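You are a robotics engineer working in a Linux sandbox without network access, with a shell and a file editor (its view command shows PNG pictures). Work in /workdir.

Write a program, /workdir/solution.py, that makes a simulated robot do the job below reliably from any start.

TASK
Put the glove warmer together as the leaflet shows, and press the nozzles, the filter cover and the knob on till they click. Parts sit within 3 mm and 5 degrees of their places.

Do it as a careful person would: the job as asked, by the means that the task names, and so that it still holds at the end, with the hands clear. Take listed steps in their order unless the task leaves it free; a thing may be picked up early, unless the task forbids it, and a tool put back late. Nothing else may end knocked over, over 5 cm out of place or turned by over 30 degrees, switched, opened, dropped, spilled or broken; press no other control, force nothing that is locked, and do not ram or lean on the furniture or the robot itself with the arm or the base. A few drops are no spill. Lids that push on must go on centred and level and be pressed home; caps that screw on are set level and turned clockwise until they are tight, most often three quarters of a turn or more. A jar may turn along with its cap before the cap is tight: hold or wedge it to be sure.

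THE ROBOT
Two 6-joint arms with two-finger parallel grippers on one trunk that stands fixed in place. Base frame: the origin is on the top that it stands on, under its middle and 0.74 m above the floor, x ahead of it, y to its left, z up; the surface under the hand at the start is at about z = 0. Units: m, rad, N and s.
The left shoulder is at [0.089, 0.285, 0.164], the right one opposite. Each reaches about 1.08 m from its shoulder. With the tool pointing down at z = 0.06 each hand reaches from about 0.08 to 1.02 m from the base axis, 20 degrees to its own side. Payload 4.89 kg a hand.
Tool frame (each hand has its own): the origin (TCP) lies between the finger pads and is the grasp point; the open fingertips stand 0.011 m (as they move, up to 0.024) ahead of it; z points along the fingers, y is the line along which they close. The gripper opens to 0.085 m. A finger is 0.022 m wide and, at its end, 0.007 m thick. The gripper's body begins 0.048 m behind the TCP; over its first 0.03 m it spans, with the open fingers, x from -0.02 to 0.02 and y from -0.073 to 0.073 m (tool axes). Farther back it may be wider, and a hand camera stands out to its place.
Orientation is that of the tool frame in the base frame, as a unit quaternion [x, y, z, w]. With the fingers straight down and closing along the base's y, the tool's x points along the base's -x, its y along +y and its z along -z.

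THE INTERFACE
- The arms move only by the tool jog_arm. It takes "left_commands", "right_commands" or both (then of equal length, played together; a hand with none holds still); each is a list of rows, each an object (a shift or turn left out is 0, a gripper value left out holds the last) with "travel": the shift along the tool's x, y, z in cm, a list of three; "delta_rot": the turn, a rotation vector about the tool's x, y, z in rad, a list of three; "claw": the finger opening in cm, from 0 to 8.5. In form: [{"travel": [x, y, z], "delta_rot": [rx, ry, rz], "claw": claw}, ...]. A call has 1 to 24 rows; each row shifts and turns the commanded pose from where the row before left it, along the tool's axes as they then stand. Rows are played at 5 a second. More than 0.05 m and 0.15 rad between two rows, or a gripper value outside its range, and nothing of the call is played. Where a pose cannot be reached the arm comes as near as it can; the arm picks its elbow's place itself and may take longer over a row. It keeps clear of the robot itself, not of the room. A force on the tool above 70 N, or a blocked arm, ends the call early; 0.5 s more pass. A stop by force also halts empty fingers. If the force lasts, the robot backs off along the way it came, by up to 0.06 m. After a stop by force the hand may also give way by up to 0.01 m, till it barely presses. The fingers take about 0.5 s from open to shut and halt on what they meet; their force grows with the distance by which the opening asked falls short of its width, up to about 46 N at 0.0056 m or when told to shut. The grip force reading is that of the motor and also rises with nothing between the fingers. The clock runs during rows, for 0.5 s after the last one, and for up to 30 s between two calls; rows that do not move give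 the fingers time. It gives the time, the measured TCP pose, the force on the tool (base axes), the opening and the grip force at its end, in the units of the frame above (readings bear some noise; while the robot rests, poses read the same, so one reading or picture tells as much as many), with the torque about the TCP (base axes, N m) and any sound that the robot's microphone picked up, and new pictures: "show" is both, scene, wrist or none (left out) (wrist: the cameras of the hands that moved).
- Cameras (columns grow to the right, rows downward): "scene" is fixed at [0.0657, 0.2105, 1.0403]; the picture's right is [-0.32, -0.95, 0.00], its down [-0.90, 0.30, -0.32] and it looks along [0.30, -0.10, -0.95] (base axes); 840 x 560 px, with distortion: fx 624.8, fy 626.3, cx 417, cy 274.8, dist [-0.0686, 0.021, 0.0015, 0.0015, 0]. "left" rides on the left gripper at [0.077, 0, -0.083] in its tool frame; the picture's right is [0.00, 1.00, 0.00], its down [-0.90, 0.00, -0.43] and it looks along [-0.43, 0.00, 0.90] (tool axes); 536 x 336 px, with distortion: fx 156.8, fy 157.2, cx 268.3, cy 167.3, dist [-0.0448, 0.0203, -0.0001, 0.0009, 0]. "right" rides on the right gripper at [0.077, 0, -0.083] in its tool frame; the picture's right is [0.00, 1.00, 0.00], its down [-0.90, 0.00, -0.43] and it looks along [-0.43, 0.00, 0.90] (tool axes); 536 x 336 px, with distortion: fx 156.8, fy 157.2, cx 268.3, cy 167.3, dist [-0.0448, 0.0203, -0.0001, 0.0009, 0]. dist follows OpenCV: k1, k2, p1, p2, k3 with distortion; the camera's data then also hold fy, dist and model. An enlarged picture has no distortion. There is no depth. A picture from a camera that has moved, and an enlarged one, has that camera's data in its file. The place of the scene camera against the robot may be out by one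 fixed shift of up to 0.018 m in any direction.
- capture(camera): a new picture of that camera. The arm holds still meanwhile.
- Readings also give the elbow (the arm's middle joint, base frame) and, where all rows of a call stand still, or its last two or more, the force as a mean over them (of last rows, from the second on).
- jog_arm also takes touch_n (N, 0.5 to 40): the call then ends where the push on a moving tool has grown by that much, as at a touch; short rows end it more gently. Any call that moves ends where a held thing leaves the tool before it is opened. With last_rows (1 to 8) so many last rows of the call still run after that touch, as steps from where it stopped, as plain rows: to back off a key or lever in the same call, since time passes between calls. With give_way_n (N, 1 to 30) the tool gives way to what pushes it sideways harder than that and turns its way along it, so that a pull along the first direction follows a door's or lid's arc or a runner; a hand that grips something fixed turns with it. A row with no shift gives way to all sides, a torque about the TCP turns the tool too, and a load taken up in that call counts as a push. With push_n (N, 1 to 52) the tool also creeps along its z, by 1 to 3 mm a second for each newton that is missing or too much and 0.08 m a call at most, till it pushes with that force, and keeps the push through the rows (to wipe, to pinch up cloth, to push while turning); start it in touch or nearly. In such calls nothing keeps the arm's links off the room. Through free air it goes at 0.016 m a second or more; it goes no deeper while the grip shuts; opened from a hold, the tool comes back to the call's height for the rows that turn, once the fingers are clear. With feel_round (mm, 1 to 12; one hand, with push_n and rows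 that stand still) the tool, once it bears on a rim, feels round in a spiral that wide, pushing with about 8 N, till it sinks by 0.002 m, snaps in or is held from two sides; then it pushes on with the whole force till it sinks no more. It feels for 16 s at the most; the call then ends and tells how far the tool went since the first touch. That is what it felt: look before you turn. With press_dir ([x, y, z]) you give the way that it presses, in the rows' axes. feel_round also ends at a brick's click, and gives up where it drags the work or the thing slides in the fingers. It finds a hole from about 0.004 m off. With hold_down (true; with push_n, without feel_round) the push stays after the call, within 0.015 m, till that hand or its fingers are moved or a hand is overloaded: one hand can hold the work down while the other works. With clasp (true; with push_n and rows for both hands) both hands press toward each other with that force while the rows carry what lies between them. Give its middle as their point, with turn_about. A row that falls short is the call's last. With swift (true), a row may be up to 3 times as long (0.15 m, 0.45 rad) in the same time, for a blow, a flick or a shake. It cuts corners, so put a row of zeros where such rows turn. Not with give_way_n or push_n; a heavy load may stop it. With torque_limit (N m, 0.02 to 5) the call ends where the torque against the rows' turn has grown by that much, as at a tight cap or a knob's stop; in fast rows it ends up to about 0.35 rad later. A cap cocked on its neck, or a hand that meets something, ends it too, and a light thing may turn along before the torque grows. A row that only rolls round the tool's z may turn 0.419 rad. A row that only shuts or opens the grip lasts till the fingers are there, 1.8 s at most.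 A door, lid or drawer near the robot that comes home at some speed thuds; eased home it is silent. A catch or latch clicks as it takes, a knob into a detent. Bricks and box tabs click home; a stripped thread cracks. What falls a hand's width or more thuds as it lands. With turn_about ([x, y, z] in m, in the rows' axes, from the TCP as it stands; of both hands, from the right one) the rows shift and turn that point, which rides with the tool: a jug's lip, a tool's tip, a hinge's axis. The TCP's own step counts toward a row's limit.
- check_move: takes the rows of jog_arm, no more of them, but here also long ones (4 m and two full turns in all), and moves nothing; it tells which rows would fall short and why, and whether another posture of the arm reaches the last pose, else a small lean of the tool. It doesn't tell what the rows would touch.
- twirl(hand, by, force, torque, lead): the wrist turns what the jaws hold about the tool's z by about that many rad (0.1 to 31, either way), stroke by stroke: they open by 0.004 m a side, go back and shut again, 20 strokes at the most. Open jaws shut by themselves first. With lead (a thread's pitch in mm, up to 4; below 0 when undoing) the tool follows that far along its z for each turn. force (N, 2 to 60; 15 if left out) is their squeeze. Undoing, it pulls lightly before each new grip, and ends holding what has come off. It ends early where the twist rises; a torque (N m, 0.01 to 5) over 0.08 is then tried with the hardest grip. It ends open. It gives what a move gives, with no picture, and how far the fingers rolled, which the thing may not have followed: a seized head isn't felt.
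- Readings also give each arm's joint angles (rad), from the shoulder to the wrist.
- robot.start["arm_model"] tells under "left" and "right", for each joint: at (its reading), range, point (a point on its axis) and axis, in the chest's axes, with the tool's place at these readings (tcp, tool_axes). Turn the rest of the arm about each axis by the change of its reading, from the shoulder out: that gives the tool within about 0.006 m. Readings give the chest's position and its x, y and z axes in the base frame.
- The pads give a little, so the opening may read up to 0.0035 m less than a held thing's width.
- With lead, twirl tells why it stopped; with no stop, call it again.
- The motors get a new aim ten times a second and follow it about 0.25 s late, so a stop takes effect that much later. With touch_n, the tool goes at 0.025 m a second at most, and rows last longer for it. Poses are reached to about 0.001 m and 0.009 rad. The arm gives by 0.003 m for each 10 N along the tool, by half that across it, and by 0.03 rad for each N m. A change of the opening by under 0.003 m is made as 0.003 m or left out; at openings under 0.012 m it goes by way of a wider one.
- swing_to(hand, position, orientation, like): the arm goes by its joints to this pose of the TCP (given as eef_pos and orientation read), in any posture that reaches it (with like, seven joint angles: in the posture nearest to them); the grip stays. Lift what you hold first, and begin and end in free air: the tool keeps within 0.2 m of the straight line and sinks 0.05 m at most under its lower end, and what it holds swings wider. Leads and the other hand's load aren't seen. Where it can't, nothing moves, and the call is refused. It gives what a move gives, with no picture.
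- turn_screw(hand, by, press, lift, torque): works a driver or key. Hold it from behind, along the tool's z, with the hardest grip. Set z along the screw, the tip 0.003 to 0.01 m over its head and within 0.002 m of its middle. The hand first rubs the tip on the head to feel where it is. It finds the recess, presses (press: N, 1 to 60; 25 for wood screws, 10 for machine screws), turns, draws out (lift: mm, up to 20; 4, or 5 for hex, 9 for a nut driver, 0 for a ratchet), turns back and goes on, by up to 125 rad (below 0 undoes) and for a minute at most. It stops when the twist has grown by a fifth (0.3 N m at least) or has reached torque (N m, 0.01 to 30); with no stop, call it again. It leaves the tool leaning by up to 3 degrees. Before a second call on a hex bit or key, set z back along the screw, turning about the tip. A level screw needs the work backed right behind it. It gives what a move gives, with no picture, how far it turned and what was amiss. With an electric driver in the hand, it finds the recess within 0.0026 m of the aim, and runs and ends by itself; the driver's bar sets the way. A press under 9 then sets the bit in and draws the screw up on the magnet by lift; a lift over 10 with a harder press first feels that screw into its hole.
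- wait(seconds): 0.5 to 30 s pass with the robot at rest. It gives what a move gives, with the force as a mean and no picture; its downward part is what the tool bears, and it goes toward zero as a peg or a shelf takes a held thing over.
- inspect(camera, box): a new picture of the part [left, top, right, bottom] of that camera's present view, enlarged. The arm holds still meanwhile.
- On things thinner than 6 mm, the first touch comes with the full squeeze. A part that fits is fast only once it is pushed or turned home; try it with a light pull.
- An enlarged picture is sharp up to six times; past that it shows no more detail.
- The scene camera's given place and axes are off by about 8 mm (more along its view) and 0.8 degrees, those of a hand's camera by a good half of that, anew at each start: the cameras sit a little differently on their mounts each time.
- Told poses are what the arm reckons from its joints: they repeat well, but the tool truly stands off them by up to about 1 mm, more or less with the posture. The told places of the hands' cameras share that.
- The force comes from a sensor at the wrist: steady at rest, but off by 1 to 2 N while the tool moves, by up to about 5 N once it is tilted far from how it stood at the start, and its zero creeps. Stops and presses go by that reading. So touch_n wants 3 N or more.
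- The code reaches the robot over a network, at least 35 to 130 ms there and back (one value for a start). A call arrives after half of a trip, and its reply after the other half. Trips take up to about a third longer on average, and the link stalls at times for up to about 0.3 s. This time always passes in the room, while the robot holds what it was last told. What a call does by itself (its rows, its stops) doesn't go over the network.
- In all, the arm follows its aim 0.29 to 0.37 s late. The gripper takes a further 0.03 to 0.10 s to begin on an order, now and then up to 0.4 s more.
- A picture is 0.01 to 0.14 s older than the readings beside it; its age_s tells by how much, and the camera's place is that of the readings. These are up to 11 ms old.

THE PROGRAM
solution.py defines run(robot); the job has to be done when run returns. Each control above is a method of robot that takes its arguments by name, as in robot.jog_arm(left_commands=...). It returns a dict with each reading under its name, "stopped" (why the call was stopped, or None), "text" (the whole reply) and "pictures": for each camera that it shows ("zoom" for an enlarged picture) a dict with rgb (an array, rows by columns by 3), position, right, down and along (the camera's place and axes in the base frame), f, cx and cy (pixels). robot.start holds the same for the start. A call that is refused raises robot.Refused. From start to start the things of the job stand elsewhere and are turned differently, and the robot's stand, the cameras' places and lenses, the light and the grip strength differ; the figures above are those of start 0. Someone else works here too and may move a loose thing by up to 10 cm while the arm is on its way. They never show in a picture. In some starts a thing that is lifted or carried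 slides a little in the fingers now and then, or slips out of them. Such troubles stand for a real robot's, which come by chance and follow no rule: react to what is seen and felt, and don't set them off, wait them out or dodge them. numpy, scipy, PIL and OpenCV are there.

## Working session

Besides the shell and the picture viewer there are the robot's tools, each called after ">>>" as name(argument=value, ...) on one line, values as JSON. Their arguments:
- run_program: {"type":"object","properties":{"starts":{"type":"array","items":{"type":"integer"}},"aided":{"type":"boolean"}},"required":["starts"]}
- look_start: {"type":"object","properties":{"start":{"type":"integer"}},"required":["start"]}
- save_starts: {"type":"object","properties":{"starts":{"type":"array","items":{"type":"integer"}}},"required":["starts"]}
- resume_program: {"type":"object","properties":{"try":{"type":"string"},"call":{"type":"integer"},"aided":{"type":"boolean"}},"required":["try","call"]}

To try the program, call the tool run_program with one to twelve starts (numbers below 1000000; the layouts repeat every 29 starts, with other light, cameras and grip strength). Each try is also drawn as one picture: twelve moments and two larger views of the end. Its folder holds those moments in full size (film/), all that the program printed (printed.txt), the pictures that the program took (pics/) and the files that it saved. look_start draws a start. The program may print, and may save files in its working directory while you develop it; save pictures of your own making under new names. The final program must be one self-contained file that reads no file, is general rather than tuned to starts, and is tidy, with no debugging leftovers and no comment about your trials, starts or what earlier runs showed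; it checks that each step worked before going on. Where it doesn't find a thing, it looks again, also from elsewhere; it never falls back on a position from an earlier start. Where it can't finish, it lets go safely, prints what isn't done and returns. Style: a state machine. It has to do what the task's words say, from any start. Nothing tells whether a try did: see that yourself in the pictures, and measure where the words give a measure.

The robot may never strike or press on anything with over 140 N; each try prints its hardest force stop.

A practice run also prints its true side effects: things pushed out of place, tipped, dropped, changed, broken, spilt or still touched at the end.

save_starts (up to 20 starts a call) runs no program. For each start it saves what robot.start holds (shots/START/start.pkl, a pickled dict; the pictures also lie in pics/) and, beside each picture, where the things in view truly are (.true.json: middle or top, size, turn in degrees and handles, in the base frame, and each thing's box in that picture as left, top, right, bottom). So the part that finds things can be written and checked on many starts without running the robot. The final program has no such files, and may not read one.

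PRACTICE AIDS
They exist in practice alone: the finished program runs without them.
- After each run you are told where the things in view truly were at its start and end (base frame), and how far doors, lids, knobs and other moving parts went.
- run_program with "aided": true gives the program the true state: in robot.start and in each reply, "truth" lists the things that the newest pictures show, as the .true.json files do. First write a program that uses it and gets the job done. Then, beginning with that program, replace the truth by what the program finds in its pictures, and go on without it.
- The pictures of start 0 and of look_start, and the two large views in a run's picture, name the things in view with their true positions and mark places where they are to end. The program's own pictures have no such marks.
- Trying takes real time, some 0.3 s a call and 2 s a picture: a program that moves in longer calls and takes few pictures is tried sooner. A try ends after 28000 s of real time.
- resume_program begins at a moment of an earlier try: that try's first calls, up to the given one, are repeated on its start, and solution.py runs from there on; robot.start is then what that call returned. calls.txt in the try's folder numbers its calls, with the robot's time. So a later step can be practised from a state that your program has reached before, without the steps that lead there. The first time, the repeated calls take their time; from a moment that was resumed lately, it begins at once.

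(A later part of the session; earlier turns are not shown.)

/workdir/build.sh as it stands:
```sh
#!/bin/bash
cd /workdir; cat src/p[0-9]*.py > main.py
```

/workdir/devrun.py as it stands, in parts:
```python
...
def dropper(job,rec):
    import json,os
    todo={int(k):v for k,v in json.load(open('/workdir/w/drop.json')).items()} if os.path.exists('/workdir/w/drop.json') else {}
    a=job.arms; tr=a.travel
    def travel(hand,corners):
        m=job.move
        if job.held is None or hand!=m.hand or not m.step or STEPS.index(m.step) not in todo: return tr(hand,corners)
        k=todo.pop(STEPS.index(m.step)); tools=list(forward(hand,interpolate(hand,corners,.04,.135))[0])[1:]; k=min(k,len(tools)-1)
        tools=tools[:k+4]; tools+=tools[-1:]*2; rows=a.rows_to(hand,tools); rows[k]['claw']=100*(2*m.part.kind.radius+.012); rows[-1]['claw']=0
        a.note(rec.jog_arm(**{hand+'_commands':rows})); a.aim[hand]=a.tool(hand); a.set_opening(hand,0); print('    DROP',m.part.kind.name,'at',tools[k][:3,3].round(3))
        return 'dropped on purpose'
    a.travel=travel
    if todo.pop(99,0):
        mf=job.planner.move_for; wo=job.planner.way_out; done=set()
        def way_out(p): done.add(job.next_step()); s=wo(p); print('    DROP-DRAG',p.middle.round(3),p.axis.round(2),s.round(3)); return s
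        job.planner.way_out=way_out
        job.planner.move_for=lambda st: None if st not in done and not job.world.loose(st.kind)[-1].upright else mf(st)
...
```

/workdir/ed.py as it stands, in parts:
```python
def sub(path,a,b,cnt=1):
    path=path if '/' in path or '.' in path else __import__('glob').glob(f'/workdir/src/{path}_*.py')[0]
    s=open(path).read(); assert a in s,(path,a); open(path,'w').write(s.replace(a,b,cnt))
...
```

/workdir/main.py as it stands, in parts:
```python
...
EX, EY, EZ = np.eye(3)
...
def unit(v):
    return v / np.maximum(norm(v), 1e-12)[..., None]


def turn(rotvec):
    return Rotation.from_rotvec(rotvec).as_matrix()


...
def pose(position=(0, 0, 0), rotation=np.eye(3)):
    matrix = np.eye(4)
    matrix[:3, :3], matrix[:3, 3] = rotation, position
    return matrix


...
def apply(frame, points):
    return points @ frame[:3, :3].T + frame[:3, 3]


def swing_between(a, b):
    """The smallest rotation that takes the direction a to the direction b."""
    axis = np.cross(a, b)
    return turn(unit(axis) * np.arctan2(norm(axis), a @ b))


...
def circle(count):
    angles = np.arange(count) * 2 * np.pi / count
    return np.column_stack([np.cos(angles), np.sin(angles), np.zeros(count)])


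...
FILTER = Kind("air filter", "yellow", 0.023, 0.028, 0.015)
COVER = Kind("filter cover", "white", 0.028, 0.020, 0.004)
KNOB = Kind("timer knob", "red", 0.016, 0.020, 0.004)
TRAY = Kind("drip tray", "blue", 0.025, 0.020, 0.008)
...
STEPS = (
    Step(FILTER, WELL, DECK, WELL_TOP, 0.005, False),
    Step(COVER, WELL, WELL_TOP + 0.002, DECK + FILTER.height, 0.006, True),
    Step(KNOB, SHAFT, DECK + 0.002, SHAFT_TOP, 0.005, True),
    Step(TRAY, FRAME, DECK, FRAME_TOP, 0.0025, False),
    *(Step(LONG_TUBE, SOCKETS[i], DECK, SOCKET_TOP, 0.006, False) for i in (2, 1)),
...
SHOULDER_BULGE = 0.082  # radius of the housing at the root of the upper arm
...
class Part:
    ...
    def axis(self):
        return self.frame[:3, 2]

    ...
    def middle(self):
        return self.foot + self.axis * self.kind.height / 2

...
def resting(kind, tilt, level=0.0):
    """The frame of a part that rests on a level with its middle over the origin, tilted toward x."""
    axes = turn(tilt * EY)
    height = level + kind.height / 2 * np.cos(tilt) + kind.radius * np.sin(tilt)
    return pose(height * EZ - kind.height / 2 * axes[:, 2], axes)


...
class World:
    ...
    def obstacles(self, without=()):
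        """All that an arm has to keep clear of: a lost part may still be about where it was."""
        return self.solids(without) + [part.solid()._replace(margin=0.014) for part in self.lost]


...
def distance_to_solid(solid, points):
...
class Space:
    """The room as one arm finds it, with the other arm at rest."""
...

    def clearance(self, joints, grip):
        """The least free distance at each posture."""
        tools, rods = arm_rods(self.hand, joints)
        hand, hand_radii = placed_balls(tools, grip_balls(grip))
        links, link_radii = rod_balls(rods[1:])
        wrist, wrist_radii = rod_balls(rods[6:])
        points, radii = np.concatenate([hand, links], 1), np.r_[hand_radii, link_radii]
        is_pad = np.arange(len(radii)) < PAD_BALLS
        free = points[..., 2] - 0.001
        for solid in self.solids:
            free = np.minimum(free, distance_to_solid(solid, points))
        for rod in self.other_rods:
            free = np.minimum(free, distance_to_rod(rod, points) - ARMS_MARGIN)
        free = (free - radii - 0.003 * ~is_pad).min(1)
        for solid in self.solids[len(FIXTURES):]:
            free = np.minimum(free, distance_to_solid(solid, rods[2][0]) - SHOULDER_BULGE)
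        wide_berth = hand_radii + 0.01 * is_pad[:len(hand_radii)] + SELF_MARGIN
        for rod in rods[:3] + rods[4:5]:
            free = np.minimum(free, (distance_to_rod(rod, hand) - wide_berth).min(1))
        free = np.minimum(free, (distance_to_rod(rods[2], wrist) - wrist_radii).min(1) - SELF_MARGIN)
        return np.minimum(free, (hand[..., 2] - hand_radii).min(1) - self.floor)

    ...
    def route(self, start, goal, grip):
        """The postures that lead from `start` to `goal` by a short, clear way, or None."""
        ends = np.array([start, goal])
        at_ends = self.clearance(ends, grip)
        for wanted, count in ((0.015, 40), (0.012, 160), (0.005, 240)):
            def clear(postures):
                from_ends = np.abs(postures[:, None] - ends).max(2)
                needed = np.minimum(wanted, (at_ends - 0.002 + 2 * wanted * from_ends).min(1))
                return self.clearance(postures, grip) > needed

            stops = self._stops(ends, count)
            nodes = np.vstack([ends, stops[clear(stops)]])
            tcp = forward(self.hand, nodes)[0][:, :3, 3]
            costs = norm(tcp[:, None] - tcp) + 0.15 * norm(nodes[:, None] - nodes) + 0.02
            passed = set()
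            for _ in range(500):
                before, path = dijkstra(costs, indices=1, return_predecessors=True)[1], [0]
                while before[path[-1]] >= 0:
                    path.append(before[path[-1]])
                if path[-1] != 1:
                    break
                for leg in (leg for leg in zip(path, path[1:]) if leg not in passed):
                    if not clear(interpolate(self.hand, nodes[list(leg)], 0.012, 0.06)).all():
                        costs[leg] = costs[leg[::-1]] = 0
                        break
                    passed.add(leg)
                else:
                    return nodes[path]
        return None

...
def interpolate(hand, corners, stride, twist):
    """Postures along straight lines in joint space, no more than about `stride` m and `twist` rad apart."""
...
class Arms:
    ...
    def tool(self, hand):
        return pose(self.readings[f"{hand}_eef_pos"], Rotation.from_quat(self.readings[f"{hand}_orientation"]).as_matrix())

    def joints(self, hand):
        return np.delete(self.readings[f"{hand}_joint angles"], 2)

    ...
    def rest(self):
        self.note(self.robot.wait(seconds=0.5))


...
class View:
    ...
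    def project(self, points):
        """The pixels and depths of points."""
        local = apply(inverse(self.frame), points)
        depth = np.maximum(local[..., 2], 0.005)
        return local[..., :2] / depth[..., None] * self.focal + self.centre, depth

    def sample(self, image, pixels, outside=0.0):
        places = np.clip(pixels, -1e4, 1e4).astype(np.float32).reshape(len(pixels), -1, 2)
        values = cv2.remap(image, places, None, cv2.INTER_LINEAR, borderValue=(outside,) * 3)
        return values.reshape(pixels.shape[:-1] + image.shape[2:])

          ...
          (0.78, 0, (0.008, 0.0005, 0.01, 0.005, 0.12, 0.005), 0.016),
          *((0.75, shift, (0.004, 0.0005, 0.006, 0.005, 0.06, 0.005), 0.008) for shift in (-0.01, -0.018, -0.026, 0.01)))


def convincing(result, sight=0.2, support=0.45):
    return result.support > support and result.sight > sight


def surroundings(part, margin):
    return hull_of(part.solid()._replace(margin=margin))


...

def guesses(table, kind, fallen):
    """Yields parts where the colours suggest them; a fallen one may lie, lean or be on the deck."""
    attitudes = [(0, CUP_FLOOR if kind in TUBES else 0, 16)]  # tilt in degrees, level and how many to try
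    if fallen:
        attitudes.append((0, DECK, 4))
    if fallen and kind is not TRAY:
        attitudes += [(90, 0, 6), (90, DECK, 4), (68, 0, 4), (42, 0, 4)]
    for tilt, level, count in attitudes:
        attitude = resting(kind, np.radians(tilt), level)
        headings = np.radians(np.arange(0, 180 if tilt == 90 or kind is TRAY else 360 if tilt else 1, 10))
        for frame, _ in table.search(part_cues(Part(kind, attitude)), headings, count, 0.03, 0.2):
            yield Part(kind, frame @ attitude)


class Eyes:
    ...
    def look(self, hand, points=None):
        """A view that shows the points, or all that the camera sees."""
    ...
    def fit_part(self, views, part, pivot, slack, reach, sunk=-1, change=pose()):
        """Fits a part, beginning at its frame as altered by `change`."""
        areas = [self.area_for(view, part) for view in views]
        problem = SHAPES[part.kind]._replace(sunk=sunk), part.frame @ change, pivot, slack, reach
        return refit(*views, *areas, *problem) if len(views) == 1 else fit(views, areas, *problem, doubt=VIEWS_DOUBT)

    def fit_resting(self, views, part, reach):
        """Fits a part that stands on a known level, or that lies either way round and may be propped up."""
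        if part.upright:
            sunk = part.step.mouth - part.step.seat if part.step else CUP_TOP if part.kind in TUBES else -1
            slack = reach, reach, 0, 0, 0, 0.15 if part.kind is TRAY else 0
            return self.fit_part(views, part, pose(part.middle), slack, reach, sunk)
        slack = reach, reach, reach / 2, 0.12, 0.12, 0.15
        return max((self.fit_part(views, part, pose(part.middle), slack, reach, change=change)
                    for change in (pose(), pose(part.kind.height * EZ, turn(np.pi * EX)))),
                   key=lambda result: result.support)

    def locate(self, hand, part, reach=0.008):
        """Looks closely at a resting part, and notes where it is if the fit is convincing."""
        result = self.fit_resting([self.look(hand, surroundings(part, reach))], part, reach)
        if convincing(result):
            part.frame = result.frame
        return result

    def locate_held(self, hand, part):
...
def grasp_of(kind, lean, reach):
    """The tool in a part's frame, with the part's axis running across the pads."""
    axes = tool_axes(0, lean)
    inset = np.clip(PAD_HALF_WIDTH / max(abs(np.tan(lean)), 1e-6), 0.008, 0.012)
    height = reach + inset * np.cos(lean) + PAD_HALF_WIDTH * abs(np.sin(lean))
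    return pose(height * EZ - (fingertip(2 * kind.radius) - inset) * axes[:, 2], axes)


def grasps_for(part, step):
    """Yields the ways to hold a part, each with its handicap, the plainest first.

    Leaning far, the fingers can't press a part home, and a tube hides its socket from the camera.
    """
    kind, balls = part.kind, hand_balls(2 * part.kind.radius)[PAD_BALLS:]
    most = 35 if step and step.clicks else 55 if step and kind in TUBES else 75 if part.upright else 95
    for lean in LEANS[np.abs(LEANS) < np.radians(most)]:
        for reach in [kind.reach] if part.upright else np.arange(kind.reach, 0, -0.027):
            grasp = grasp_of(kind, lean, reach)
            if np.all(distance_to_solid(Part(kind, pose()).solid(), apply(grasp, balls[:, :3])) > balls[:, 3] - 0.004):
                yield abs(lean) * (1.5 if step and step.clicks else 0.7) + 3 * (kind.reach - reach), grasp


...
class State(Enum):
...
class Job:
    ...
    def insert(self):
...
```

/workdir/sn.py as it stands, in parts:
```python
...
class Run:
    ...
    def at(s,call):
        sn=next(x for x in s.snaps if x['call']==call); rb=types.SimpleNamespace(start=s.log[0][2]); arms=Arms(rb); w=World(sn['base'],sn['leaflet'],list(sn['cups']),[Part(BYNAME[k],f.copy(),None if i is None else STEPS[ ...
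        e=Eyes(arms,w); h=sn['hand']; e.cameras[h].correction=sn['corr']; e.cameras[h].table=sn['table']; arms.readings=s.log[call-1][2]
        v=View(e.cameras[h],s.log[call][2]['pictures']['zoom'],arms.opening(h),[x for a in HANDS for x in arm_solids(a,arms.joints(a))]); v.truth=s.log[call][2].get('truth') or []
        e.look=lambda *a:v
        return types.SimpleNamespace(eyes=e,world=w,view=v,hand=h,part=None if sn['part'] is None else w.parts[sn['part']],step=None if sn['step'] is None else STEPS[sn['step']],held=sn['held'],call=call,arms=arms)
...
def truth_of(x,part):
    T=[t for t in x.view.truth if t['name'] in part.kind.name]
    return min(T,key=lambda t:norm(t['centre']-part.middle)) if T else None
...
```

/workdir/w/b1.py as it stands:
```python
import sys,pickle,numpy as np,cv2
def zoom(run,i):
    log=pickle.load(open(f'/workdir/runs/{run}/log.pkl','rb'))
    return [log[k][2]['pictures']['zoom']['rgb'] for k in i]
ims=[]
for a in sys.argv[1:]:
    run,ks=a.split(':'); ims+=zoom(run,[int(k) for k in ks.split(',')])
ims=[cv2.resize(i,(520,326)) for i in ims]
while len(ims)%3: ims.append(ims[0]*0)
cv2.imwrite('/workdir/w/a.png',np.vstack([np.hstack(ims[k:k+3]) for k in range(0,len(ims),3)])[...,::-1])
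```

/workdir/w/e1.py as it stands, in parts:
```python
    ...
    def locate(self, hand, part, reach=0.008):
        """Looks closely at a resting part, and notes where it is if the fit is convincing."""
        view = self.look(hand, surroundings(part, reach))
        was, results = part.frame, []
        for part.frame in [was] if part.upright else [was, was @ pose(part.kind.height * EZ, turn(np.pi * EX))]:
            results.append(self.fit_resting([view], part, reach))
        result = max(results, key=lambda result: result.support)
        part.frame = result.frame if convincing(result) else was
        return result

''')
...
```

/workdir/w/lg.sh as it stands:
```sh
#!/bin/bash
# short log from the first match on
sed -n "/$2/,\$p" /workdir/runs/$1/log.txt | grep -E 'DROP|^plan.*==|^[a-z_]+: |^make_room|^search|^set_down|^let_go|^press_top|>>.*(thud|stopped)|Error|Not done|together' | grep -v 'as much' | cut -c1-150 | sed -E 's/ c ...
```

View /workdir/runs/027_start2/film.png

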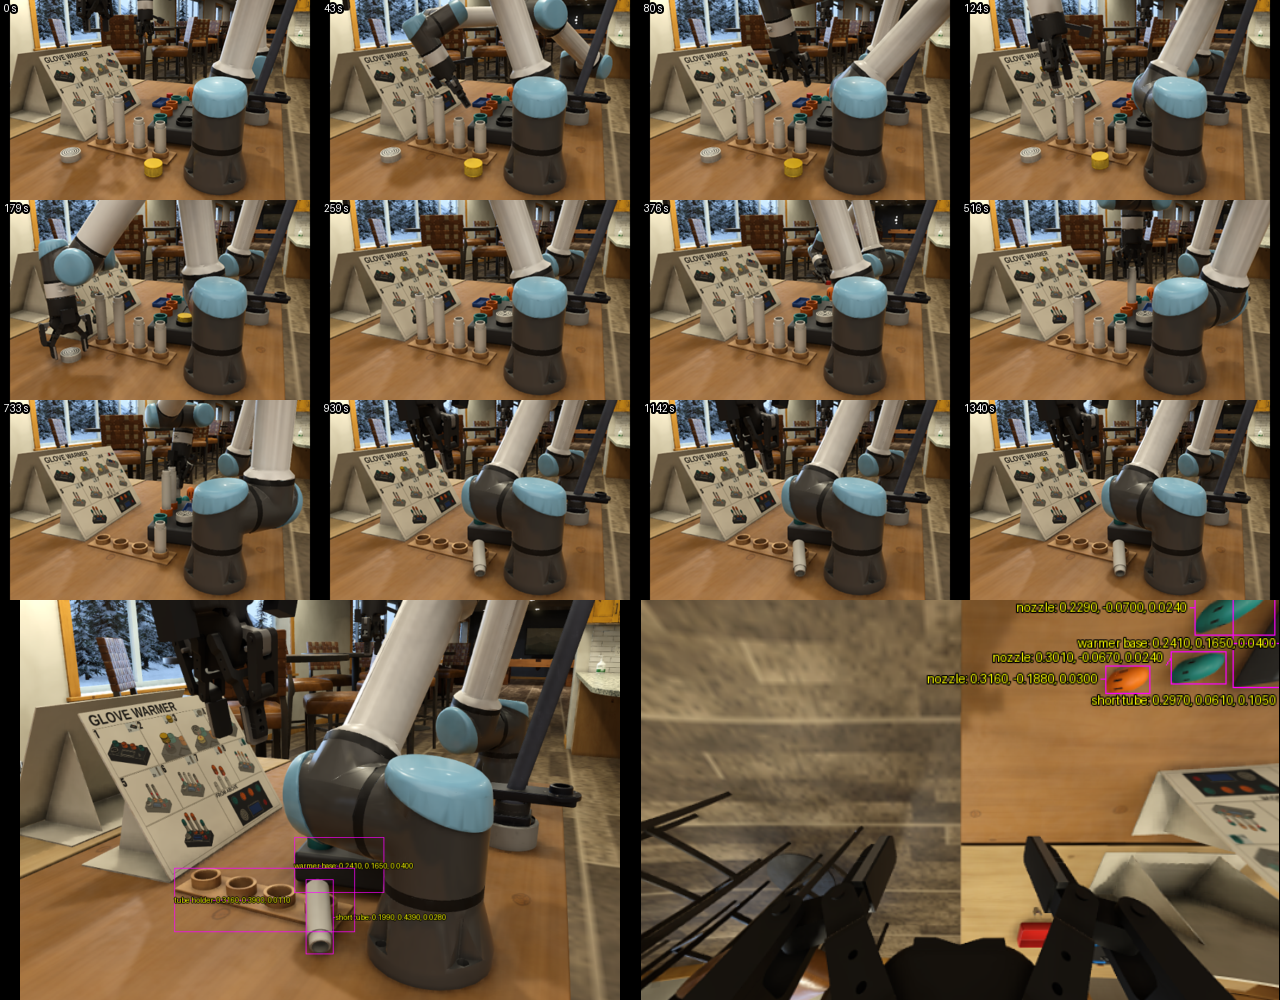

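```bash
cd /workdir && cat > w/b2.py <<'E'
import sys; sys.path.insert(0,'/workdir')
from sn import *
r=Run('027_start2'); c=[s['call'] for s in r.snaps][-1]; x=r.at(c); print(c,len(r.log),[ (n) for n,_,_ in r.log[c:c+6]])
a=x.arms; a.readings=r.log[-1][2]; w=x.world
T=[t for t in x.view.truth if t['name']=='short tube']; print(T)
ax=unit(vec(.199,.439,.028)-vec(.18,.484,.03)); w.parts.append(Part(SHORT_TUBE,pose(vec(.18,.484,.03),swing_between(EZ,ax))))
for h in HANDS: print(h,a.joints(h).round(2),PARK[h].round(2),a.tool(h)[:3,3].round(3))
for floor in (0,.08):
  sp=Space('left',w.obstacles(),a.joints('right'),floor); way=interpolate('left',np.array([a.joints('left'),PARK['left']]),.04,.135)
  print(sp.clearance(way,Grip(.085)).round(3)); print(sp.route(a.joints('left'),PARK['left'],Grip(.085)))
  print(Space('left',FIXTURES,a.joints('right'),floor).clearance(way,Grip(.085)).round(3))
for p in w.parts: print(p.kind.name,p.middle.round(3),p.step is not None)
E
python3 w/b2.py
```

```text
508 531 ['inspect', 'jog_arm', 'wait', 'jog_arm', 'wait', 'wait']
[{'name': 'short tube', 'centre': [0.199, 0.439, 0.028], 'size': [0.032, 0.03, 0.099], 'yaw': 159.0, 'tilt': 109, 'foot_top_z': [-0.007, 0.063]}, {'name': 'short tube', 'centre': [0.297, 0.061, 0.105], 'size': [0.032, 0.03, 0.099], 'yaw': -153.0, 'tilt': 0, 'foot_top_z': [0.055, 0.154]}]
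left [-1.27 -0.7   2.12  1.25  1.58 -0.04] [-0.21  0.35  0.96  1.32  1.57 -0.21] [0.237 0.546 0.29 ]
right [-0.55 -0.28  1.8   1.52  1.57 -0.54] [-0.55 -0.28  1.8   1.52  1.57 -0.55] [ 0.449 -0.5    0.35 ]
[0.026 0.027 0.021 0.017 0.012 0.009 0.006 0.003 0.002 0.001 0.001 0.001
 0.002 0.004 0.007 0.01  0.014 0.018 0.024]
None
[0.026 0.041 0.056 0.061 0.061 0.061 0.061 0.061 0.061 0.061 0.061 0.061
 0.061 0.061 0.061 0.061 0.061 0.061 0.061]
[0.026 0.027 0.021 0.017 0.012 0.009 0.006 0.003 0.002 0.001 0.001 0.001
 0.002 0.004 0.007 0.01  0.014 0.018 0.024]
None
[0.026 0.041 0.056 0.061 0.061 0.061 0.061 0.061 0.061 0.061 0.061 0.061
 0.061 0.061 0.061 0.061 0.061 0.061 0.061]
long tube [0.287 0.135 0.132] True
short tube [0.297 0.061 0.104] True
orange nozzle [ 0.316 -0.189  0.03 ] False
orange nozzle [ 0.14  -0.069  0.03 ] False
teal nozzle [ 0.229 -0.071  0.024] False
teal nozzle [ 0.302 -0.068  0.024] False
drip tray [0.207 0.153 0.065] True
filter cover [0.192 0.26  0.079] True
air filter [0.193 0.26  0.069] True
timer knob [0.22  0.054 0.067] True
long tube [0.277 0.208 0.132] True
short tube [0.199 0.438 0.028] False
```

```bash
cd /workdir && cp -r src w/src_bak4 && cat ed.py && cat > w/e3.py <<'E'
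import sys; sys.path.insert(0,'/workdir')
from ed import *
sub('p2','''    def clearance(self, joints, grip):
        """The least free distance at each posture."""''','''    def clearance(self, joints, grip, bulge=SHOULDER_BULGE):
        """The least free distance at each posture."""''')
sub('p2','distance_to_solid(solid, rods[2][0]) - SHOULDER_BULGE)','distance_to_solid(solid, rods[2][0]) - bulge)')
sub('p2','''        for wanted, count in ((0.015, 40), (0.012, 160), (0.005, 240)):
''','''        # The shoulder's housing has only one way to go, so at the last it may pass closer than the rest.
        for wanted, count, closer in ((0.015, 40, 0), (0.012, 160, 0), (0.005, 240, 0.006)):
''')
sub('p2','return self.clearance(postures, grip) > needed','return self.clearance(postures, grip, SHOULDER_BULGE - closer) > needed')
sub('p2','''    height = level + kind.height / 2 * np.cos(tilt) + kind.radius * np.sin(tilt)
    return pose(height * EZ - kind.height / 2 * axes[:, 2], axes)
''','''    height = level + kind.height / 2 * abs(np.cos(tilt)) + kind.radius * np.sin(tilt)
    return pose(height * EZ - kind.height / 2 * axes[:, 2], axes)


def end_for_end(kind):
    """The change of a part's frame that turns it over where it is."""
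    return pose(kind.height * EZ, turn(np.pi * EX))
''')
sub('p5','''          *((0.75, shift, (0.004, 0.0005, 0.006, 0.005, 0.06, 0.005), 0.008) for shift in (-0.01, -0.018, -0.026, 0.01)))
''','''          *((0.75, shift, (0.004, 0.0005, 0.006, 0.005, 0.06, 0.005), 0.008) for shift in (-0.01, -0.018, -0.026, 0.01)))
# Parts with like ends but for dark marks on one: the height of that end, and a dark and a bright radius on it.
MARKED_ENDS = {KNOB: (0, 0.002, 0.008), COVER: (COVER.height, 0.011, 0.014)}
''')
sub('p5','''def guesses(table, kind, fallen):''','''def shows_other_end(view, part):
    """Whether the end of a part that faces the camera is plain where it should be marked, or the reverse."""
    facing = unit(view.eye - part.middle) @ part.axis
    if part.kind not in MARKED_ENDS or abs(facing) < 0.5:
        return False
    (marked_end, *radii), end = MARKED_ENDS[part.kind], part.kind.height * (facing > 0)
    dark, bright = (view.sample(view.rgb, view.project(apply(part.frame, circle(24) * radius + end * EZ))[0]).max(1)
                    for radius in radii)
    return (np.median(dark / (bright + 1)) < 0.7) != (end == marked_end)


def guesses(table, kind, fallen):''')
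sub('p5','''    for tilt, level, count in attitudes:
        attitude = resting(kind, np.radians(tilt), level)
        headings = np.radians(np.arange(0, 180 if tilt == 90 or kind is TRAY else 360 if tilt else 1, 10))
''','''    if fallen and kind is COVER:
        attitudes.append((180, 0, 4))
    for tilt, level, count in attitudes:
        attitude = resting(kind, np.radians(tilt), level)
        headings = np.radians(np.arange(0, 180 if tilt == 90 or kind is TRAY else 360 if tilt % 180 else 1, 10))
''')
sub('p5','''        return max((self.fit_part(views, part, pose(part.middle), slack, reach, change=change)
                    for change in (pose(), pose(part.kind.height * EZ, turn(np.pi * EX)))),
                   key=lambda result: result.support)
''','''        changes = [pose()] if part.kind in (FILTER, KNOB) else [pose(), end_for_end(part.kind)]
        return max((self.fit_part(views, part, pose(part.middle), slack, reach, change=change) for change in changes),
                   key=lambda result: result.support)
''')
sub('p5','''        result = self.fit_resting([self.look(hand, surroundings(part, reach))], part, reach)
        if convincing(result):
            part.frame = result.frame
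        return result
''','''        view = self.look(hand, surroundings(part, reach))
        result = self.fit_resting([view], part, reach)
        if convincing(result):
            part.frame = result.frame
            if not part.step and shows_other_end(view, part):
                part.frame = part.frame @ end_for_end(part.kind)
        return result
''')
sub('p6','''            grasp = grasp_of(kind, lean, reach)
''','''            grasp = (end_for_end(kind) if part.axis[2] < -0.9 else pose()) @ grasp_of(kind, lean, reach)
''')
E
python3 w/e3.py && ./build.sh && python3 w/b2.py | sed -n 8,12p
cat > w/b3.py <<'E'
import sys; sys.path.insert(0,'/workdir')
from sn import *
import os
out=[]
for d in sorted(glob.glob('/workdir/runs/*/snaps.pkl')):
    n=d.split('/')[-2]
    try: r=Run(n)
    except Exception as e: continue
    for sn in r.snaps:
        if 'locate' in sn['caller'] and sn['part'] is not None and sn['parts'][sn['part']][0] in('timer knob','filter cover') and sn['parts'][sn['part']][2] is None:
            try: x=r.at(sn['call'])
            except Exception as e: print(n,e); continue
            p=x.part; res=x.eyes.fit_resting([x.view],p,.008)
            if not convincing(res): continue
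            p.frame=res.frame; v=x.view; facing=unit(v.eye-p.middle)@p.axis
            (me,*radii),end=MARKED_ENDS[p.kind],p.kind.height*(facing>0)
            dark,bright=(v.sample(v.rgb,v.project(apply(p.frame,circle(24)*q+end*EZ))[0]).max(1) for q in radii)
            t=truth_of(x,p); out.append((p.kind.name,t['tilt'] if t else None,round(float(np.median(dark/(bright+1))),2),round(facing,2),bool(shows_other_end(v,p)),n,sn['call']))
for k in('timer knob','filter cover'):
    o=sorted([q for q in out if q[0]==k and not q[1]],key=lambda q:q[2]); print(k,len(o),o[:3],o[-3:])
    for q in out:
        if q[0]==k and (q[1] or q[4]): print('  ',q)
E
time python3 w/b3.py
```

```text
def sub(path,a,b,cnt=1):
    path=path if '/' in path or '.' in path else __import__('glob').glob(f'/workdir/src/{path}_*.py')[0]
    s=open(path).read(); assert a in s,(path,a); open(path,'w').write(s.replace(a,b,cnt))
def between(path,a,b,new):
    path=path if '/' in path or '.' in path else __import__('glob').glob(f'/workdir/src/{path}_*.py')[0]
    s=open(path).read(); i=s.index(a); j=s.index(b,i+1) if b else len(s); open(path,'w').write(s[:i]+new+s[j:])
 [-0.21093575  0.35202088  0.96329636  1.31531724  1.57079633 -0.21093575]]
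[0.026 0.041 0.056 0.061 0.061 0.061 0.061 0.061 0.061 0.061 0.061 0.061
 0.061 0.061 0.061 0.061 0.061 0.061 0.061]
[0.026 0.027 0.021 0.017 0.012 0.009 0.006 0.003 0.002 0.001 0.001 0.001
 0.002 0.004 0.007 0.01  0.014 0.018 0.024]
timer knob 34 [('timer knob', 0, 0.86, np.float64(0.91), False, '022_start52', 143), ('timer knob', 0, 0.97, np.float64(0.91), False, '022_start50', 125), ('timer knob', 0, 0.97, np.float64(0.9), False, '022_start51', 125)] [('timer knob', 0, 1.01, np.float64(0.91), False, '024_start37', 125), ('timer knob', 0, 1.01, np.float64(0.91), False, '027_start2', 151), ('timer knob', 0, 1.02, np.float64(0.92), False, '022_start43', 127)]
   ('timer knob', 84, 1.29, np.float64(0.63), False, '027_start2', 208)
   ('timer knob', 84, 0.74, np.float64(-0.65), True, '027_start2', 210)
   ('timer knob', 84, 1.0, np.float64(0.7), False, '027_start2', 216)
   ('timer knob', 180, 0.3, np.float64(0.91), True, '027_start8', 176)
   ('timer knob', 180, 0.23, np.float64(0.91), True, '027_start8', 307)
   ('timer knob', 180, 0.23, np.float64(0.92), True, '027_start8', 315)
   ('timer knob', 180, 0.22, np.float64(0.92), True, '027_start8', 439)
   ('timer knob', 180, 0.24, np.float64(0.93), True, '027_start8', 445)
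   ('timer knob', 180, 0.23, np.float64(0.92), True, '027_start8', 574)
   ('timer knob', 180, 0.23, np.float64(0.92), True, '027_start8', 580)
filter cover 36 [('filter cover', 0, 0.2, np.float64(0.87), False, '027_start8', 117), ('filter cover', 0, 0.24, np.float64(0.9), False, '018_start17', 85), ('filter cover', 0, 0.24, np.float64(0.9), False, '019_start17', 114)] [('filter cover', 0, 0.35, np.float64(0.95), False, '024_start37', 90), ('filter cover', 0, 0.37, np.float64(0.91), False, '020_start41', 86), ('filter cover', 0, 0.42, np.float64(0.91), False, '022_start52', 93)]
real	0m10.851s
user	0m8.992s
sys	0m1.381s
```

```bash
cd /workdir && python3 w/b1.py 027_start2:208,210,216; sed -n '/DROP timer/,/drip tray/p' runs/027_start2/log.txt | cut -c1-170 | head -40
```

```text
    DROP timer knob at [ 0.383 -0.116  0.124]
carry: dropped on purpose
recover [158-159] t=240.1 cpu 0.0 
plan [160-159] t=240.1 cpu 0.0 
    #171 timer knob sup 0.55 sight 1.00 moved -0.3 -1.7 0.0 tilt 0.0 | err 1.7 -4.7 -6.0 tilt 84
    #171 timer knob sup 0.39 sight 1.00 moved 2.5 -6.9 0.0 tilt 0.0 | err 292.5 -57.9 -6.0 tilt 84
search [160-171] t=252.8 cpu 1.2 
plan [172-171] t=252.8 cpu 0.0 
make_room [172-171] t=252.8 cpu 0.0 
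search [172-183] t=275.7 cpu 1.2 
plan [184-183] t=275.7 cpu 0.0 
    DROP-DRAG [ 0.395 -0.148  0.014] [-0.5  -0.86  0.14] [ 0.019 -0.046  0.   ]
make_room [184-189] t=292.1 cpu 0.5 
search [190-201] t=309.4 cpu 1.2 
plan [202-201] t=309.4 cpu 12.6 == timer knob right cost 5.3 lean 60 pick 50 at [ 0.403 -0.16   0.017] ASIDE
    #206 base(1) sup 0.00 sight 0.00 moved 0.0 0.0 yaw -82.39 | err 0.3 0.7 yaw -82.0
    #208 timer knob sup 0.99 sight 1.00 moved 0.5 -1.2 -0.8 tilt 100.9 | err 1.5 -0.6 -0.2 tilt 84
    #208 timer knob sup 1.00 sight 1.00 moved -0.1 -1.9 -0.8 tilt 80.9 | err 0.9 -1.3 -0.2 tilt 84
    #210 timer knob sup 1.00 sight 1.00 moved 0.2 0.2 0.3 tilt 80.0 | err 1.1 -1.1 0.2 tilt 84
    #210 timer knob sup 0.99 sight 1.00 moved 0.7 0.8 0.1 tilt 101.3 | err 1.5 -0.6 -0.1 tilt 84
plan [211-210] t=338.1 cpu 11.5 == timer knob right cost 5.2 lean 60 pick -132 at [ 0.415 -0.146  0.014] ASIDE
    #214 base(1) sup 0.99 sight 0.40 moved 0.6 -2.7 yaw -82.57 | err 0.9 -1.9 yaw -82.0
    #216 timer knob sup 1.00 sight 1.00 moved 0.2 1.8 -1.0 tilt 85.6 | err 1.3 0.7 -0.8 tilt 84
    #216 timer knob sup 1.00 sight 1.00 moved 0.6 2.4 -0.8 tilt 96.6 | err 1.7 1.3 -0.6 tilt 84
grasp [217-223] t=371.4 cpu 0.0 gap 0.0317
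    #227 timer knob sup 0.74 sight 0.74 moved 0.5 0.7 0.0 tilt 0.3 | err 0.5 0.1 -1.0 tilt 1
    #227 timer knob sup 0.74 sight 0.74 moved 0.6 0.7 0.2 tilt 0.4 | err 0.6 0.0 -0.8 tilt 1
    #227 timer knob sup 0.95 sight 0.69 moved 0.3 0.7 1.0 tilt 13.0 | err 0.3 0.3 -0.0 tilt 1
    #227 timer knob sup 0.74 sight 0.74 moved 0.4 0.7 -0.6 tilt 2.2 | err 0.4 0.2 -1.6 tilt 1
    #227 timer knob sup 0.58 sight 0.76 moved 0.5 0.6 -1.1 tilt 0.5 | err 0.4 0.1 -2.2 tilt 1
    #227 timer knob sup 0.97 sight 0.69 moved 0.3 0.6 0.5 tilt 12.3 | err 0.3 0.2 -0.6 tilt 1
    #227 timer knob sup 0.73 sight 0.69 moved 0.9 0.7 1.5 tilt 2.6 | err 0.7 -0.1 0.5 tilt 1
set_down [228-229] t=385.8 cpu 0.0 off -0.8 0.3 -1.3 rot -0.3 -0.1 0.1 F [-1.4  3.2  3. ] -> RELEASE
    #233 timer knob sup 0.91 sight 1.00 moved -0.4 -0.4 0.0 tilt 0.0 | err 0.6 -0.4 0.0 tilt 0
plan [234-233] t=389.8 cpu 1.0 == timer knob left cost 1.9 lean 0 pick 90 at [ 0.34 -0.3   0.  ] 
    #240 base(1) sup 0.00 sight 0.00 moved 0.0 0.0 yaw -82.39 | err 0.3 0.7 yaw -82.0
    #242 timer knob sup 0.97 sight 1.00 moved -0.2 0.8 0.0 tilt 0.0 | err 0.4 0.4 0.0 tilt 0
grasp [243-249] t=418.8 cpu 0.0 gap 0.0317
    #253 base(1) sup 0.99 sight 0.35 moved 0.6 -0.3 yaw -82.36 | err 0.9 0.4 yaw -82.0
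    #255 timer knob sup 0.90 sight 0.67 moved -0.2 0.5 -0.1 tilt 0.1 | err 1.2 1.1 -0.3 tilt 0
```

View /workdir/w/a.png

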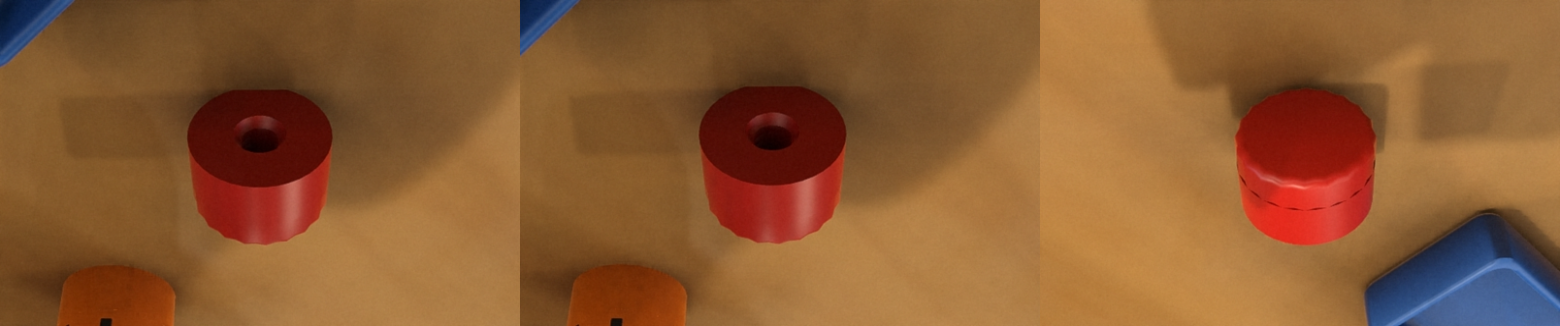

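```bash
cd /workdir && python3 - <<'E'
from ed import *
sub('p5','''    return (np.median(dark / (bright + 1)) < 0.7) != (end == marked_end)''','''    return (np.percentile(dark, 20) < 0.7 * np.percentile(bright, 20)) != (end == marked_end)''')
sub('p5','KNOB: (0, 0.002, 0.008)','KNOB: (0, 0.003, 0.008)')
sub('w/b3.py','np.median(dark/(bright+1))','np.percentile(dark,20)/np.percentile(bright,20)')
E
./build.sh; python3 w/b3.py
```

```text
timer knob 34 [('timer knob', 0, 0.99, np.float64(0.91), False, '020_start40', 116), ('timer knob', 0, 1.0, np.float64(0.92), False, '020_start34', 119), ('timer knob', 0, 1.0, np.float64(0.91), False, '020_start37', 116)] [('timer knob', 0, 1.02, np.float64(0.92), False, '027_start2', 242), ('timer knob', 0, 1.11, np.float64(0.91), False, '020_start36', 120), ('timer knob', 0, 1.29, np.float64(0.92), False, '022_start43', 127)]
   ('timer knob', 84, 0.65, np.float64(0.63), True, '027_start2', 208)
   ('timer knob', 84, 0.47, np.float64(-0.65), False, '027_start2', 210)
   ('timer knob', 84, 1.05, np.float64(0.7), False, '027_start2', 216)
   ('timer knob', 180, 0.33, np.float64(0.91), True, '027_start8', 176)
   ('timer knob', 180, 0.12, np.float64(0.91), True, '027_start8', 307)
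   ('timer knob', 180, 0.18, np.float64(0.92), True, '027_start8', 315)
   ('timer knob', 180, 0.21, np.float64(0.92), True, '027_start8', 439)
   ('timer knob', 180, 0.22, np.float64(0.93), True, '027_start8', 445)
   ('timer knob', 180, 0.2, np.float64(0.92), True, '027_start8', 574)
   ('timer knob', 180, 0.21, np.float64(0.92), True, '027_start8', 580)
filter cover 36 [('filter cover', 0, 0.2, np.float64(0.87), False, '027_start8', 117), ('filter cover', 0, 0.24, np.float64(0.9), False, '018_start17', 85), ('filter cover', 0, 0.24, np.float64(0.9), False, '019_start17', 114)] [('filter cover', 0, 0.35, np.float64(0.95), False, '022_start42', 90), ('filter cover', 0, 0.37, np.float64(0.91), False, '020_start41', 86), ('filter cover', 0, 0.42, np.float64(0.91), False, '022_start52', 93)]
```

```bash
cd /workdir && python3 - <<'E'
from ed import *
sub('p5','< 0.7 * np.percentile(bright, 20)','< 0.8 * np.percentile(bright, 20)')
sub('devrun.py','''    if todo.pop(99,0):''','''    if 97 in todo:
        last=todo.pop(97); ns=job.next_step; job.next_step=lambda: None if ns() in STEPS[last+1:] else ns()
    if todo.pop(98,0):
        orig=M.shows_other_end; downs=Counter(); sd=job.set_down
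        def set_down():
            out=sd(); downs[job.move.part.kind]+=out is State.RELEASE; print('    DROP-FLIP',downs[job.move.part.kind]); return out
        job.set_down=set_down
        M.shows_other_end=lambda v,p: orig(v,p)!=(p.kind in MARKED_ENDS and downs[p.kind]<2 and abs(unit(v.eye-p.middle)@p.axis)>=.5)
    if todo.pop(99,0):''')
E
./build.sh; echo '{"98":1,"97":2}' > w/drop.json; cat solution.py
```

```text
import sys
sys.path.insert(0,'/workdir')
from devrun import run
```

>>> run_program(starts=[8,11], aided=true)

```text
start 8: the program ran to its end; ended at 1111 s after 661 calls; force stops 0; side effects: none; picture: runs/028_start8/film.png
truly, at the start (base frame, m): warmer base middle [0.245, 0.153, 0.04], turned -79.0 degrees; short tube middle [0.239, 0.374, 0.056], turned -85.0 degrees; long tube middle [0.437, 0.391, 0.083], turned -85.0 degrees; long tube middle [0.371, 0.386, 0.083], turned -85.0 degrees; short tube middle [0.305, 0.38, 0.056], turned -85.0 degrees; air filter middle [0.27, 0.52, 0.014], turned -61.0 degrees; drip tray middle [0.43, -0.075, 0.01], turned -88.0 degrees; nozzle middle [0.146, -0.169, 0.024], turned -97.0 degrees; nozzle middle [0.157, -0.055, 0.03], turned -61.0 degrees; nozzle middle [0.322, -0.162, 0.03], turned -114.0 degrees; nozzle middle [0.306, -0.089, 0.024], turned -55.0 degrees; filter cover middle [0.426, 0.496, 0.01], turned -77.0 degrees; timer knob middle [0.53, -0.15, 0.01], turned -100.0 degrees; leaflet middle [0.613, 0.122, 0.133], turned -93.0 degrees; leaflet middle [0.851, 0.15, 0.133], turned 90.0 degrees; tube holder middle [0.338, 0.383, 0.011], turned -85.0 degrees
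truly, at the end (base frame, m): warmer base middle [0.245, 0.153, 0.04], turned -79.0 degrees; short tube middle [0.239, 0.374, 0.056], turned -85.0 degrees; long tube middle [0.437, 0.391, 0.083], turned -85.0 degrees; long tube middle [0.371, 0.386, 0.083], turned -85.0 degrees; short tube middle [0.305, 0.38, 0.056], turned -85.0 degrees; drip tray middle [0.43, -0.075, 0.01], turned -88.0 degrees; nozzle middle [0.146, -0.169, 0.024], turned -97.0 degrees; nozzle middle [0.157, -0.055, 0.03], turned -61.0 degrees; nozzle middle [0.322, -0.162, 0.03], turned -114.0 degrees; nozzle middle [0.306, -0.089, 0.024], turned -55.0 degrees; filter cover middle [0.192, 0.245, 0.079], turned 2.0 degrees; timer knob middle [0.23, 0.041, 0.067], turned -98.0 degrees
grasp: the timer knob didn't come along
insert: the timer knob doesn't go in
insert: the timer knob doesn't go in
insert: the timer knob doesn't go in
insert: the timer knob doesn't go in
Not done: drip tray, long tube, long tube, short tube, short tube, orange nozzle, orange nozzle, teal nozzle, teal nozzle.

start 11: the program ran to its end; ended at 883 s after 423 calls; force stops 0; side effects: none; picture: runs/028_start11/film.png
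truly, at the start (base frame, m): warmer base middle [0.276, 0.123, 0.04], turned -88.0 degrees; short tube middle [0.259, 0.359, 0.056], turned -83.0 degrees; long tube middle [0.455, 0.384, 0.083], turned -83.0 degrees; long tube middle [0.39, 0.376, 0.083], turned -83.0 degrees; short tube middle [0.325, 0.367, 0.056], turned -83.0 degrees; air filter middle [0.298, 0.483, 0.014], turned -58.0 degrees; drip tray middle [0.43, -0.075, 0.01], turned -95.0 degrees; nozzle middle [0.234, -0.161, 0.024], turned -85.0 degrees; nozzle middle [0.153, 0.04, 0.03], turned -95.0 degrees; nozzle middle [0.238, -0.073, 0.03], turned -102.0 degrees; nozzle middle [0.41, 0.064, 0.024], turned -70.0 degrees; filter cover middle [0.423, 0.498, 0.01], turned -122.0 degrees; timer knob middle [0.41, -0.197, 0.01], turned -93.0 degrees; leaflet middle [0.599, 0.046, 0.133], turned -96.0 degrees; tube holder middle [0.357, 0.372, 0.011], turned -83.0 degrees; leaflet middle [0.851, 0.15, 0.133], turned 90.0 degrees
truly, at the end (base frame, m): warmer base middle [0.276, 0.123, 0.04], turned -88.0 degrees; short tube middle [0.259, 0.359, 0.056], turned -83.0 degrees; long tube middle [0.455, 0.384, 0.083], turned -83.0 degrees; long tube middle [0.39, 0.376, 0.083], turned -83.0 degrees; short tube middle [0.325, 0.367, 0.056], turned -83.0 degrees; air filter middle [0.237, 0.221, 0.069], turned 174.0 degrees; drip tray middle [0.43, -0.075, 0.01], turned -95.0 degrees; nozzle middle [0.234, -0.161, 0.024], turned -85.0 degrees; nozzle middle [0.153, 0.04, 0.03], turned -95.0 degrees; nozzle middle [0.238, -0.073, 0.03], turned -102.0 degrees; nozzle middle [0.41, 0.064, 0.024], turned -70.0 degrees; filter cover middle [0.423, 0.498, 0.01], turned -122.0 degrees; timer knob middle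 [0.41, -0.197, 0.01], turned -93.0 degrees
make_room: there is no room over the filter cover
make_room: there is no room over the filter cover
make_room: there is no room over the filter cover
make_room: there is no room over the filter cover
make_room: there is no room over the filter cover
Not done: filter cover, timer knob, drip tray, long tube, long tube, short tube, short tube, orange nozzle, orange nozzle, teal nozzle, teal nozzle.
```

```bash
cd /workdir && w/lg.sh 028_start8 '^plan' 70; echo; w/lg.sh 028_start11 '^plan' 22; grep -E "filter cover.*tilt" runs/028_start8/log.txt | awk '{print $1,$5,$12,$NF}' | uniq | head -60 | tr '\n' ';'
```

```text
plan [56-55] t=92.9 == air filter left cost 1.5 lean 20 pick 160 at [0.27  0.518 0.   ] 
plan [84-83] t=134.1 == filter cover left cost 1.9 lean 10 pick 140 at [0.426 0.496 0.   ] 
plan [92-91] t=144.3 == filter cover left cost 1.8 lean -50 pick -110 at [0.427 0.496 0.02 ] ASIDE
set_down [105-106] t=183.0 off 0.0 0.4 0.2 rot -0.0 -0.0 0.1 F [ 1.2 -1.3  2. ] -> RELEASE
    DROP-FLIP 1
plan [111-110] t=187.1 == filter cover left cost 2.5 lean -30 pick -179 at [0.529 0.54  0.028] 
align: the filter cover can't be made out between the fingers
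insert: the filter cover doesn't go in
set_down [233-234] t=359.4 off -0.1 0.1 -13.8 rot -0.1 -0.0 0.1 F [-0.5  0.4  0.6] -> RELEASE
    DROP-FLIP 2
verify: the filter cover isn't where it was put
search [245-255] t=381.9 
make_room [256-255] t=381.9 
search [256-265] t=398.1 
make_room [266-273] t=427.6 
search [274-285] t=443.0 
plan [286-285] t=443.0 == filter cover right cost 4.0 lean 60 pick -69 at [0.345 0.263 0.023] ASIDE
grasp: something is in the fingers' way to the filter cover
plan [298-297] t=472.6 == filter cover left cost 3.4 lean -60 pick -151 at [0.343 0.258 0.021] ASIDE
set_down [316-317] t=522.3 off -0.6 -0.2 0.5 rot 0.0 0.1 -0.1 F [ 0.4 -1.1  1.6] -> RELEASE
    DROP-FLIP 3
plan [322-321] t=526.3 == filter cover left cost 1.5 lean -90 pick -178 at [0.455 0.177 0.029] ASIDE
plan [330-329] t=538.4 == filter cover right cost 1.8 lean -60 pick 2 at [0.47  0.178 0.028] ASIDE
set_down [352-353] t=591.2 off -0.7 -0.2 -1.8 rot 0.2 -0.4 -0.1 F [1.1 1.7 0.7] -> RELEASE
    DROP-FLIP 4
plan [358-357] t=595.2 == filter cover left cost 4.6 lean 60 pick -180 at [ 0.43  -0.221  0.028] ASIDE
set_down [375-376] t=641.9 off 0.3 0.1 -0.3 rot -0.1 -0.1 0.1 F [-2.1  0.3  1.5] -> RELEASE
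    DROP-FLIP 5
plan [381-380] t=646.3 == filter cover left cost 1.8 lean 10 pick 100 at [ 0.42  0.22 -0.  ] 
plan [411-410] t=686.7 == timer knob right cost 1.6 lean 0 pick -110 at [ 0.53 -0.15  0.  ] 
plan [421-420] t=702.8 == timer knob right cost 3.0 lean -60 pick 139 at [ 0.529 -0.15   0.019] ASIDE
set_down [434-435] t=746.2 off 0.1 0.2 1.6 rot -0.0 0.0 -0.2 F [ 0.4 -1.7  1.5] -> RELEASE
    DROP-FLIP 1
plan [440-439] t=750.4 == timer knob right cost 5.0 lean -40 pick 179 at [ 0.495 -0.3    0.017] ASIDE
   >> 449 777.7 stopped in row 7 (right hand): the held thing left the tool; the commanded pose is now the measured one None
grasp: the timer knob didn't come along
search [452-464] t=802.7 
plan [465-464] t=802.7 == timer knob right cost 3.2 lean -30 pick -176 at [ 0.495 -0.288  0.02 ] 
insert: the timer knob doesn't go in
set_down [593-594] t=980.4 off 0.2 -0.3 1.8 rot -0.0 -0.1 -0.0 F [-0.6  0.1  0.1] -> RELEASE
    DROP-FLIP 2
plan [599-598] t=984.6 == timer knob left cost 2.7 lean -50 pick 100 at [0.421 0.061 0.02 ] ASIDE
set_down [617-618] t=1040.6 off 0.6 0.2 0.8 rot -0.0 -0.1 0.2 F [ 1.1 -1.5  1.6] -> RELEASE
    DROP-FLIP 3
plan [623-622] t=1045.0 == timer knob right cost 3.4 lean -30 pick -176 at [ 0.534 -0.22   0.016] 
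Not done: drip tray, long tube, long tube, short tube, short tube, orange nozzle, orange nozzle, teal nozzle, teal nozzle.

plan [57-56] t=102.4 == air filter left cost 1.4 lean 10 pick 180 at [0.297 0.481 0.   ] 
plan [88-87] t=148.6 == filter cover left cost 1.6 lean 0 pick 110 at [0.422 0.497 0.   ] 
make_room [96-95] t=158.7 
search [96-107] t=182.6 
plan [108-107] t=182.6 == filter cover left cost 1.6 lean 0 pick 110 at [0.423 0.496 0.   ] 
make_room: there is no room over the filter cover
make_room [117-116] t=205.2 
search [117-128] t=230.6 
plan [129-128] t=230.6 == filter cover left cost 1.6 lean 0 pick 110 at [0.423 0.496 0.   ] 
make_room: there is no room over the filter cover
make_room [139-138] t=255.8 
search [139-151] t=286.0 
plan [152-151] t=286.0 == filter cover left cost 1.6 lean 0 pick 110 at [0.423 0.496 0.   ] 
make_room: there is no room over the filter cover
make_room [161-160] t=307.0 
search [161-174] t=341.6 
plan [175-174] t=341.6 == filter cover left cost 1.6 lean 0 pick 110 at [0.423 0.496 0.   ] 
make_room: there is no room over the filter cover
make_room [184-183] t=361.0 
search [184-195] t=384.1 
plan [196-195] t=384.1 == filter cover left cost 1.6 lean 0 pick 110 at [0.423 0.497 0.   ] 
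make_room: there is no room over the filter cover
#89 0.95 tilt 0;#91 0.90 tilt 0;#91 0.96 tilt 0;#96 1.00 tilt 0;#104 0.58 tilt 91;#104 0.59 tilt 91;#104 0.61 tilt 91;#104 0.60 tilt 91;#104 0.57 tilt 91;#104 0.46 tilt 91;#104 0.54 tilt 91;#110 0.73 tilt 90;#110 0.90 tilt 90;#116 0.91 tilt 90;#116 0.89 tilt 90;#126 0.34 tilt 179;#126 0.14 tilt 179;#126 0.33 tilt 179;#126 0.21 tilt 179;#134 0.34 tilt 179;#134 0.09 tilt 179;#134 0.34 tilt 179;#142 0.27 tilt 179;#142 0.20 tilt 179;#142 0.21 tilt 179;#142 0.13 tilt 179;#142 0.48 tilt 179;#148 0.37 tilt 173;#148 0.42 tilt 173;#148 0.46 tilt 173;#148 0.27 tilt 173;#148 0.22 tilt 173;#148 0.33 tilt 173;#154 0.54 tilt 145;#154 0.56 tilt 145;#154 0.55 tilt 145;#154 0.48 tilt 145;#154 0.41 tilt 145;#154 0.42 tilt 145;#154 0.28 tilt 145;#194 0.35 tilt 147;#194 0.51 tilt 147;#194 0.52 tilt 147;#194 0.28 tilt 147;#194 0.43 tilt 147;#194 0.42 tilt 147;#194 0.45 tilt 147;#232 0.27 tilt 121;#232 0.36 tilt 121;#232 0.45 tilt 121;#232 0.48 tilt 121;#232 0.45 tilt 121;#232 0.09 tilt 121;#238 0.15 tilt 180;#238 0.17 tilt 180;#241 0.12 tilt 180;#241 0.14 tilt 180;#255 0.46 tilt 180;#255 0.49 tilt 180;#255 0.43 tilt 180;
```

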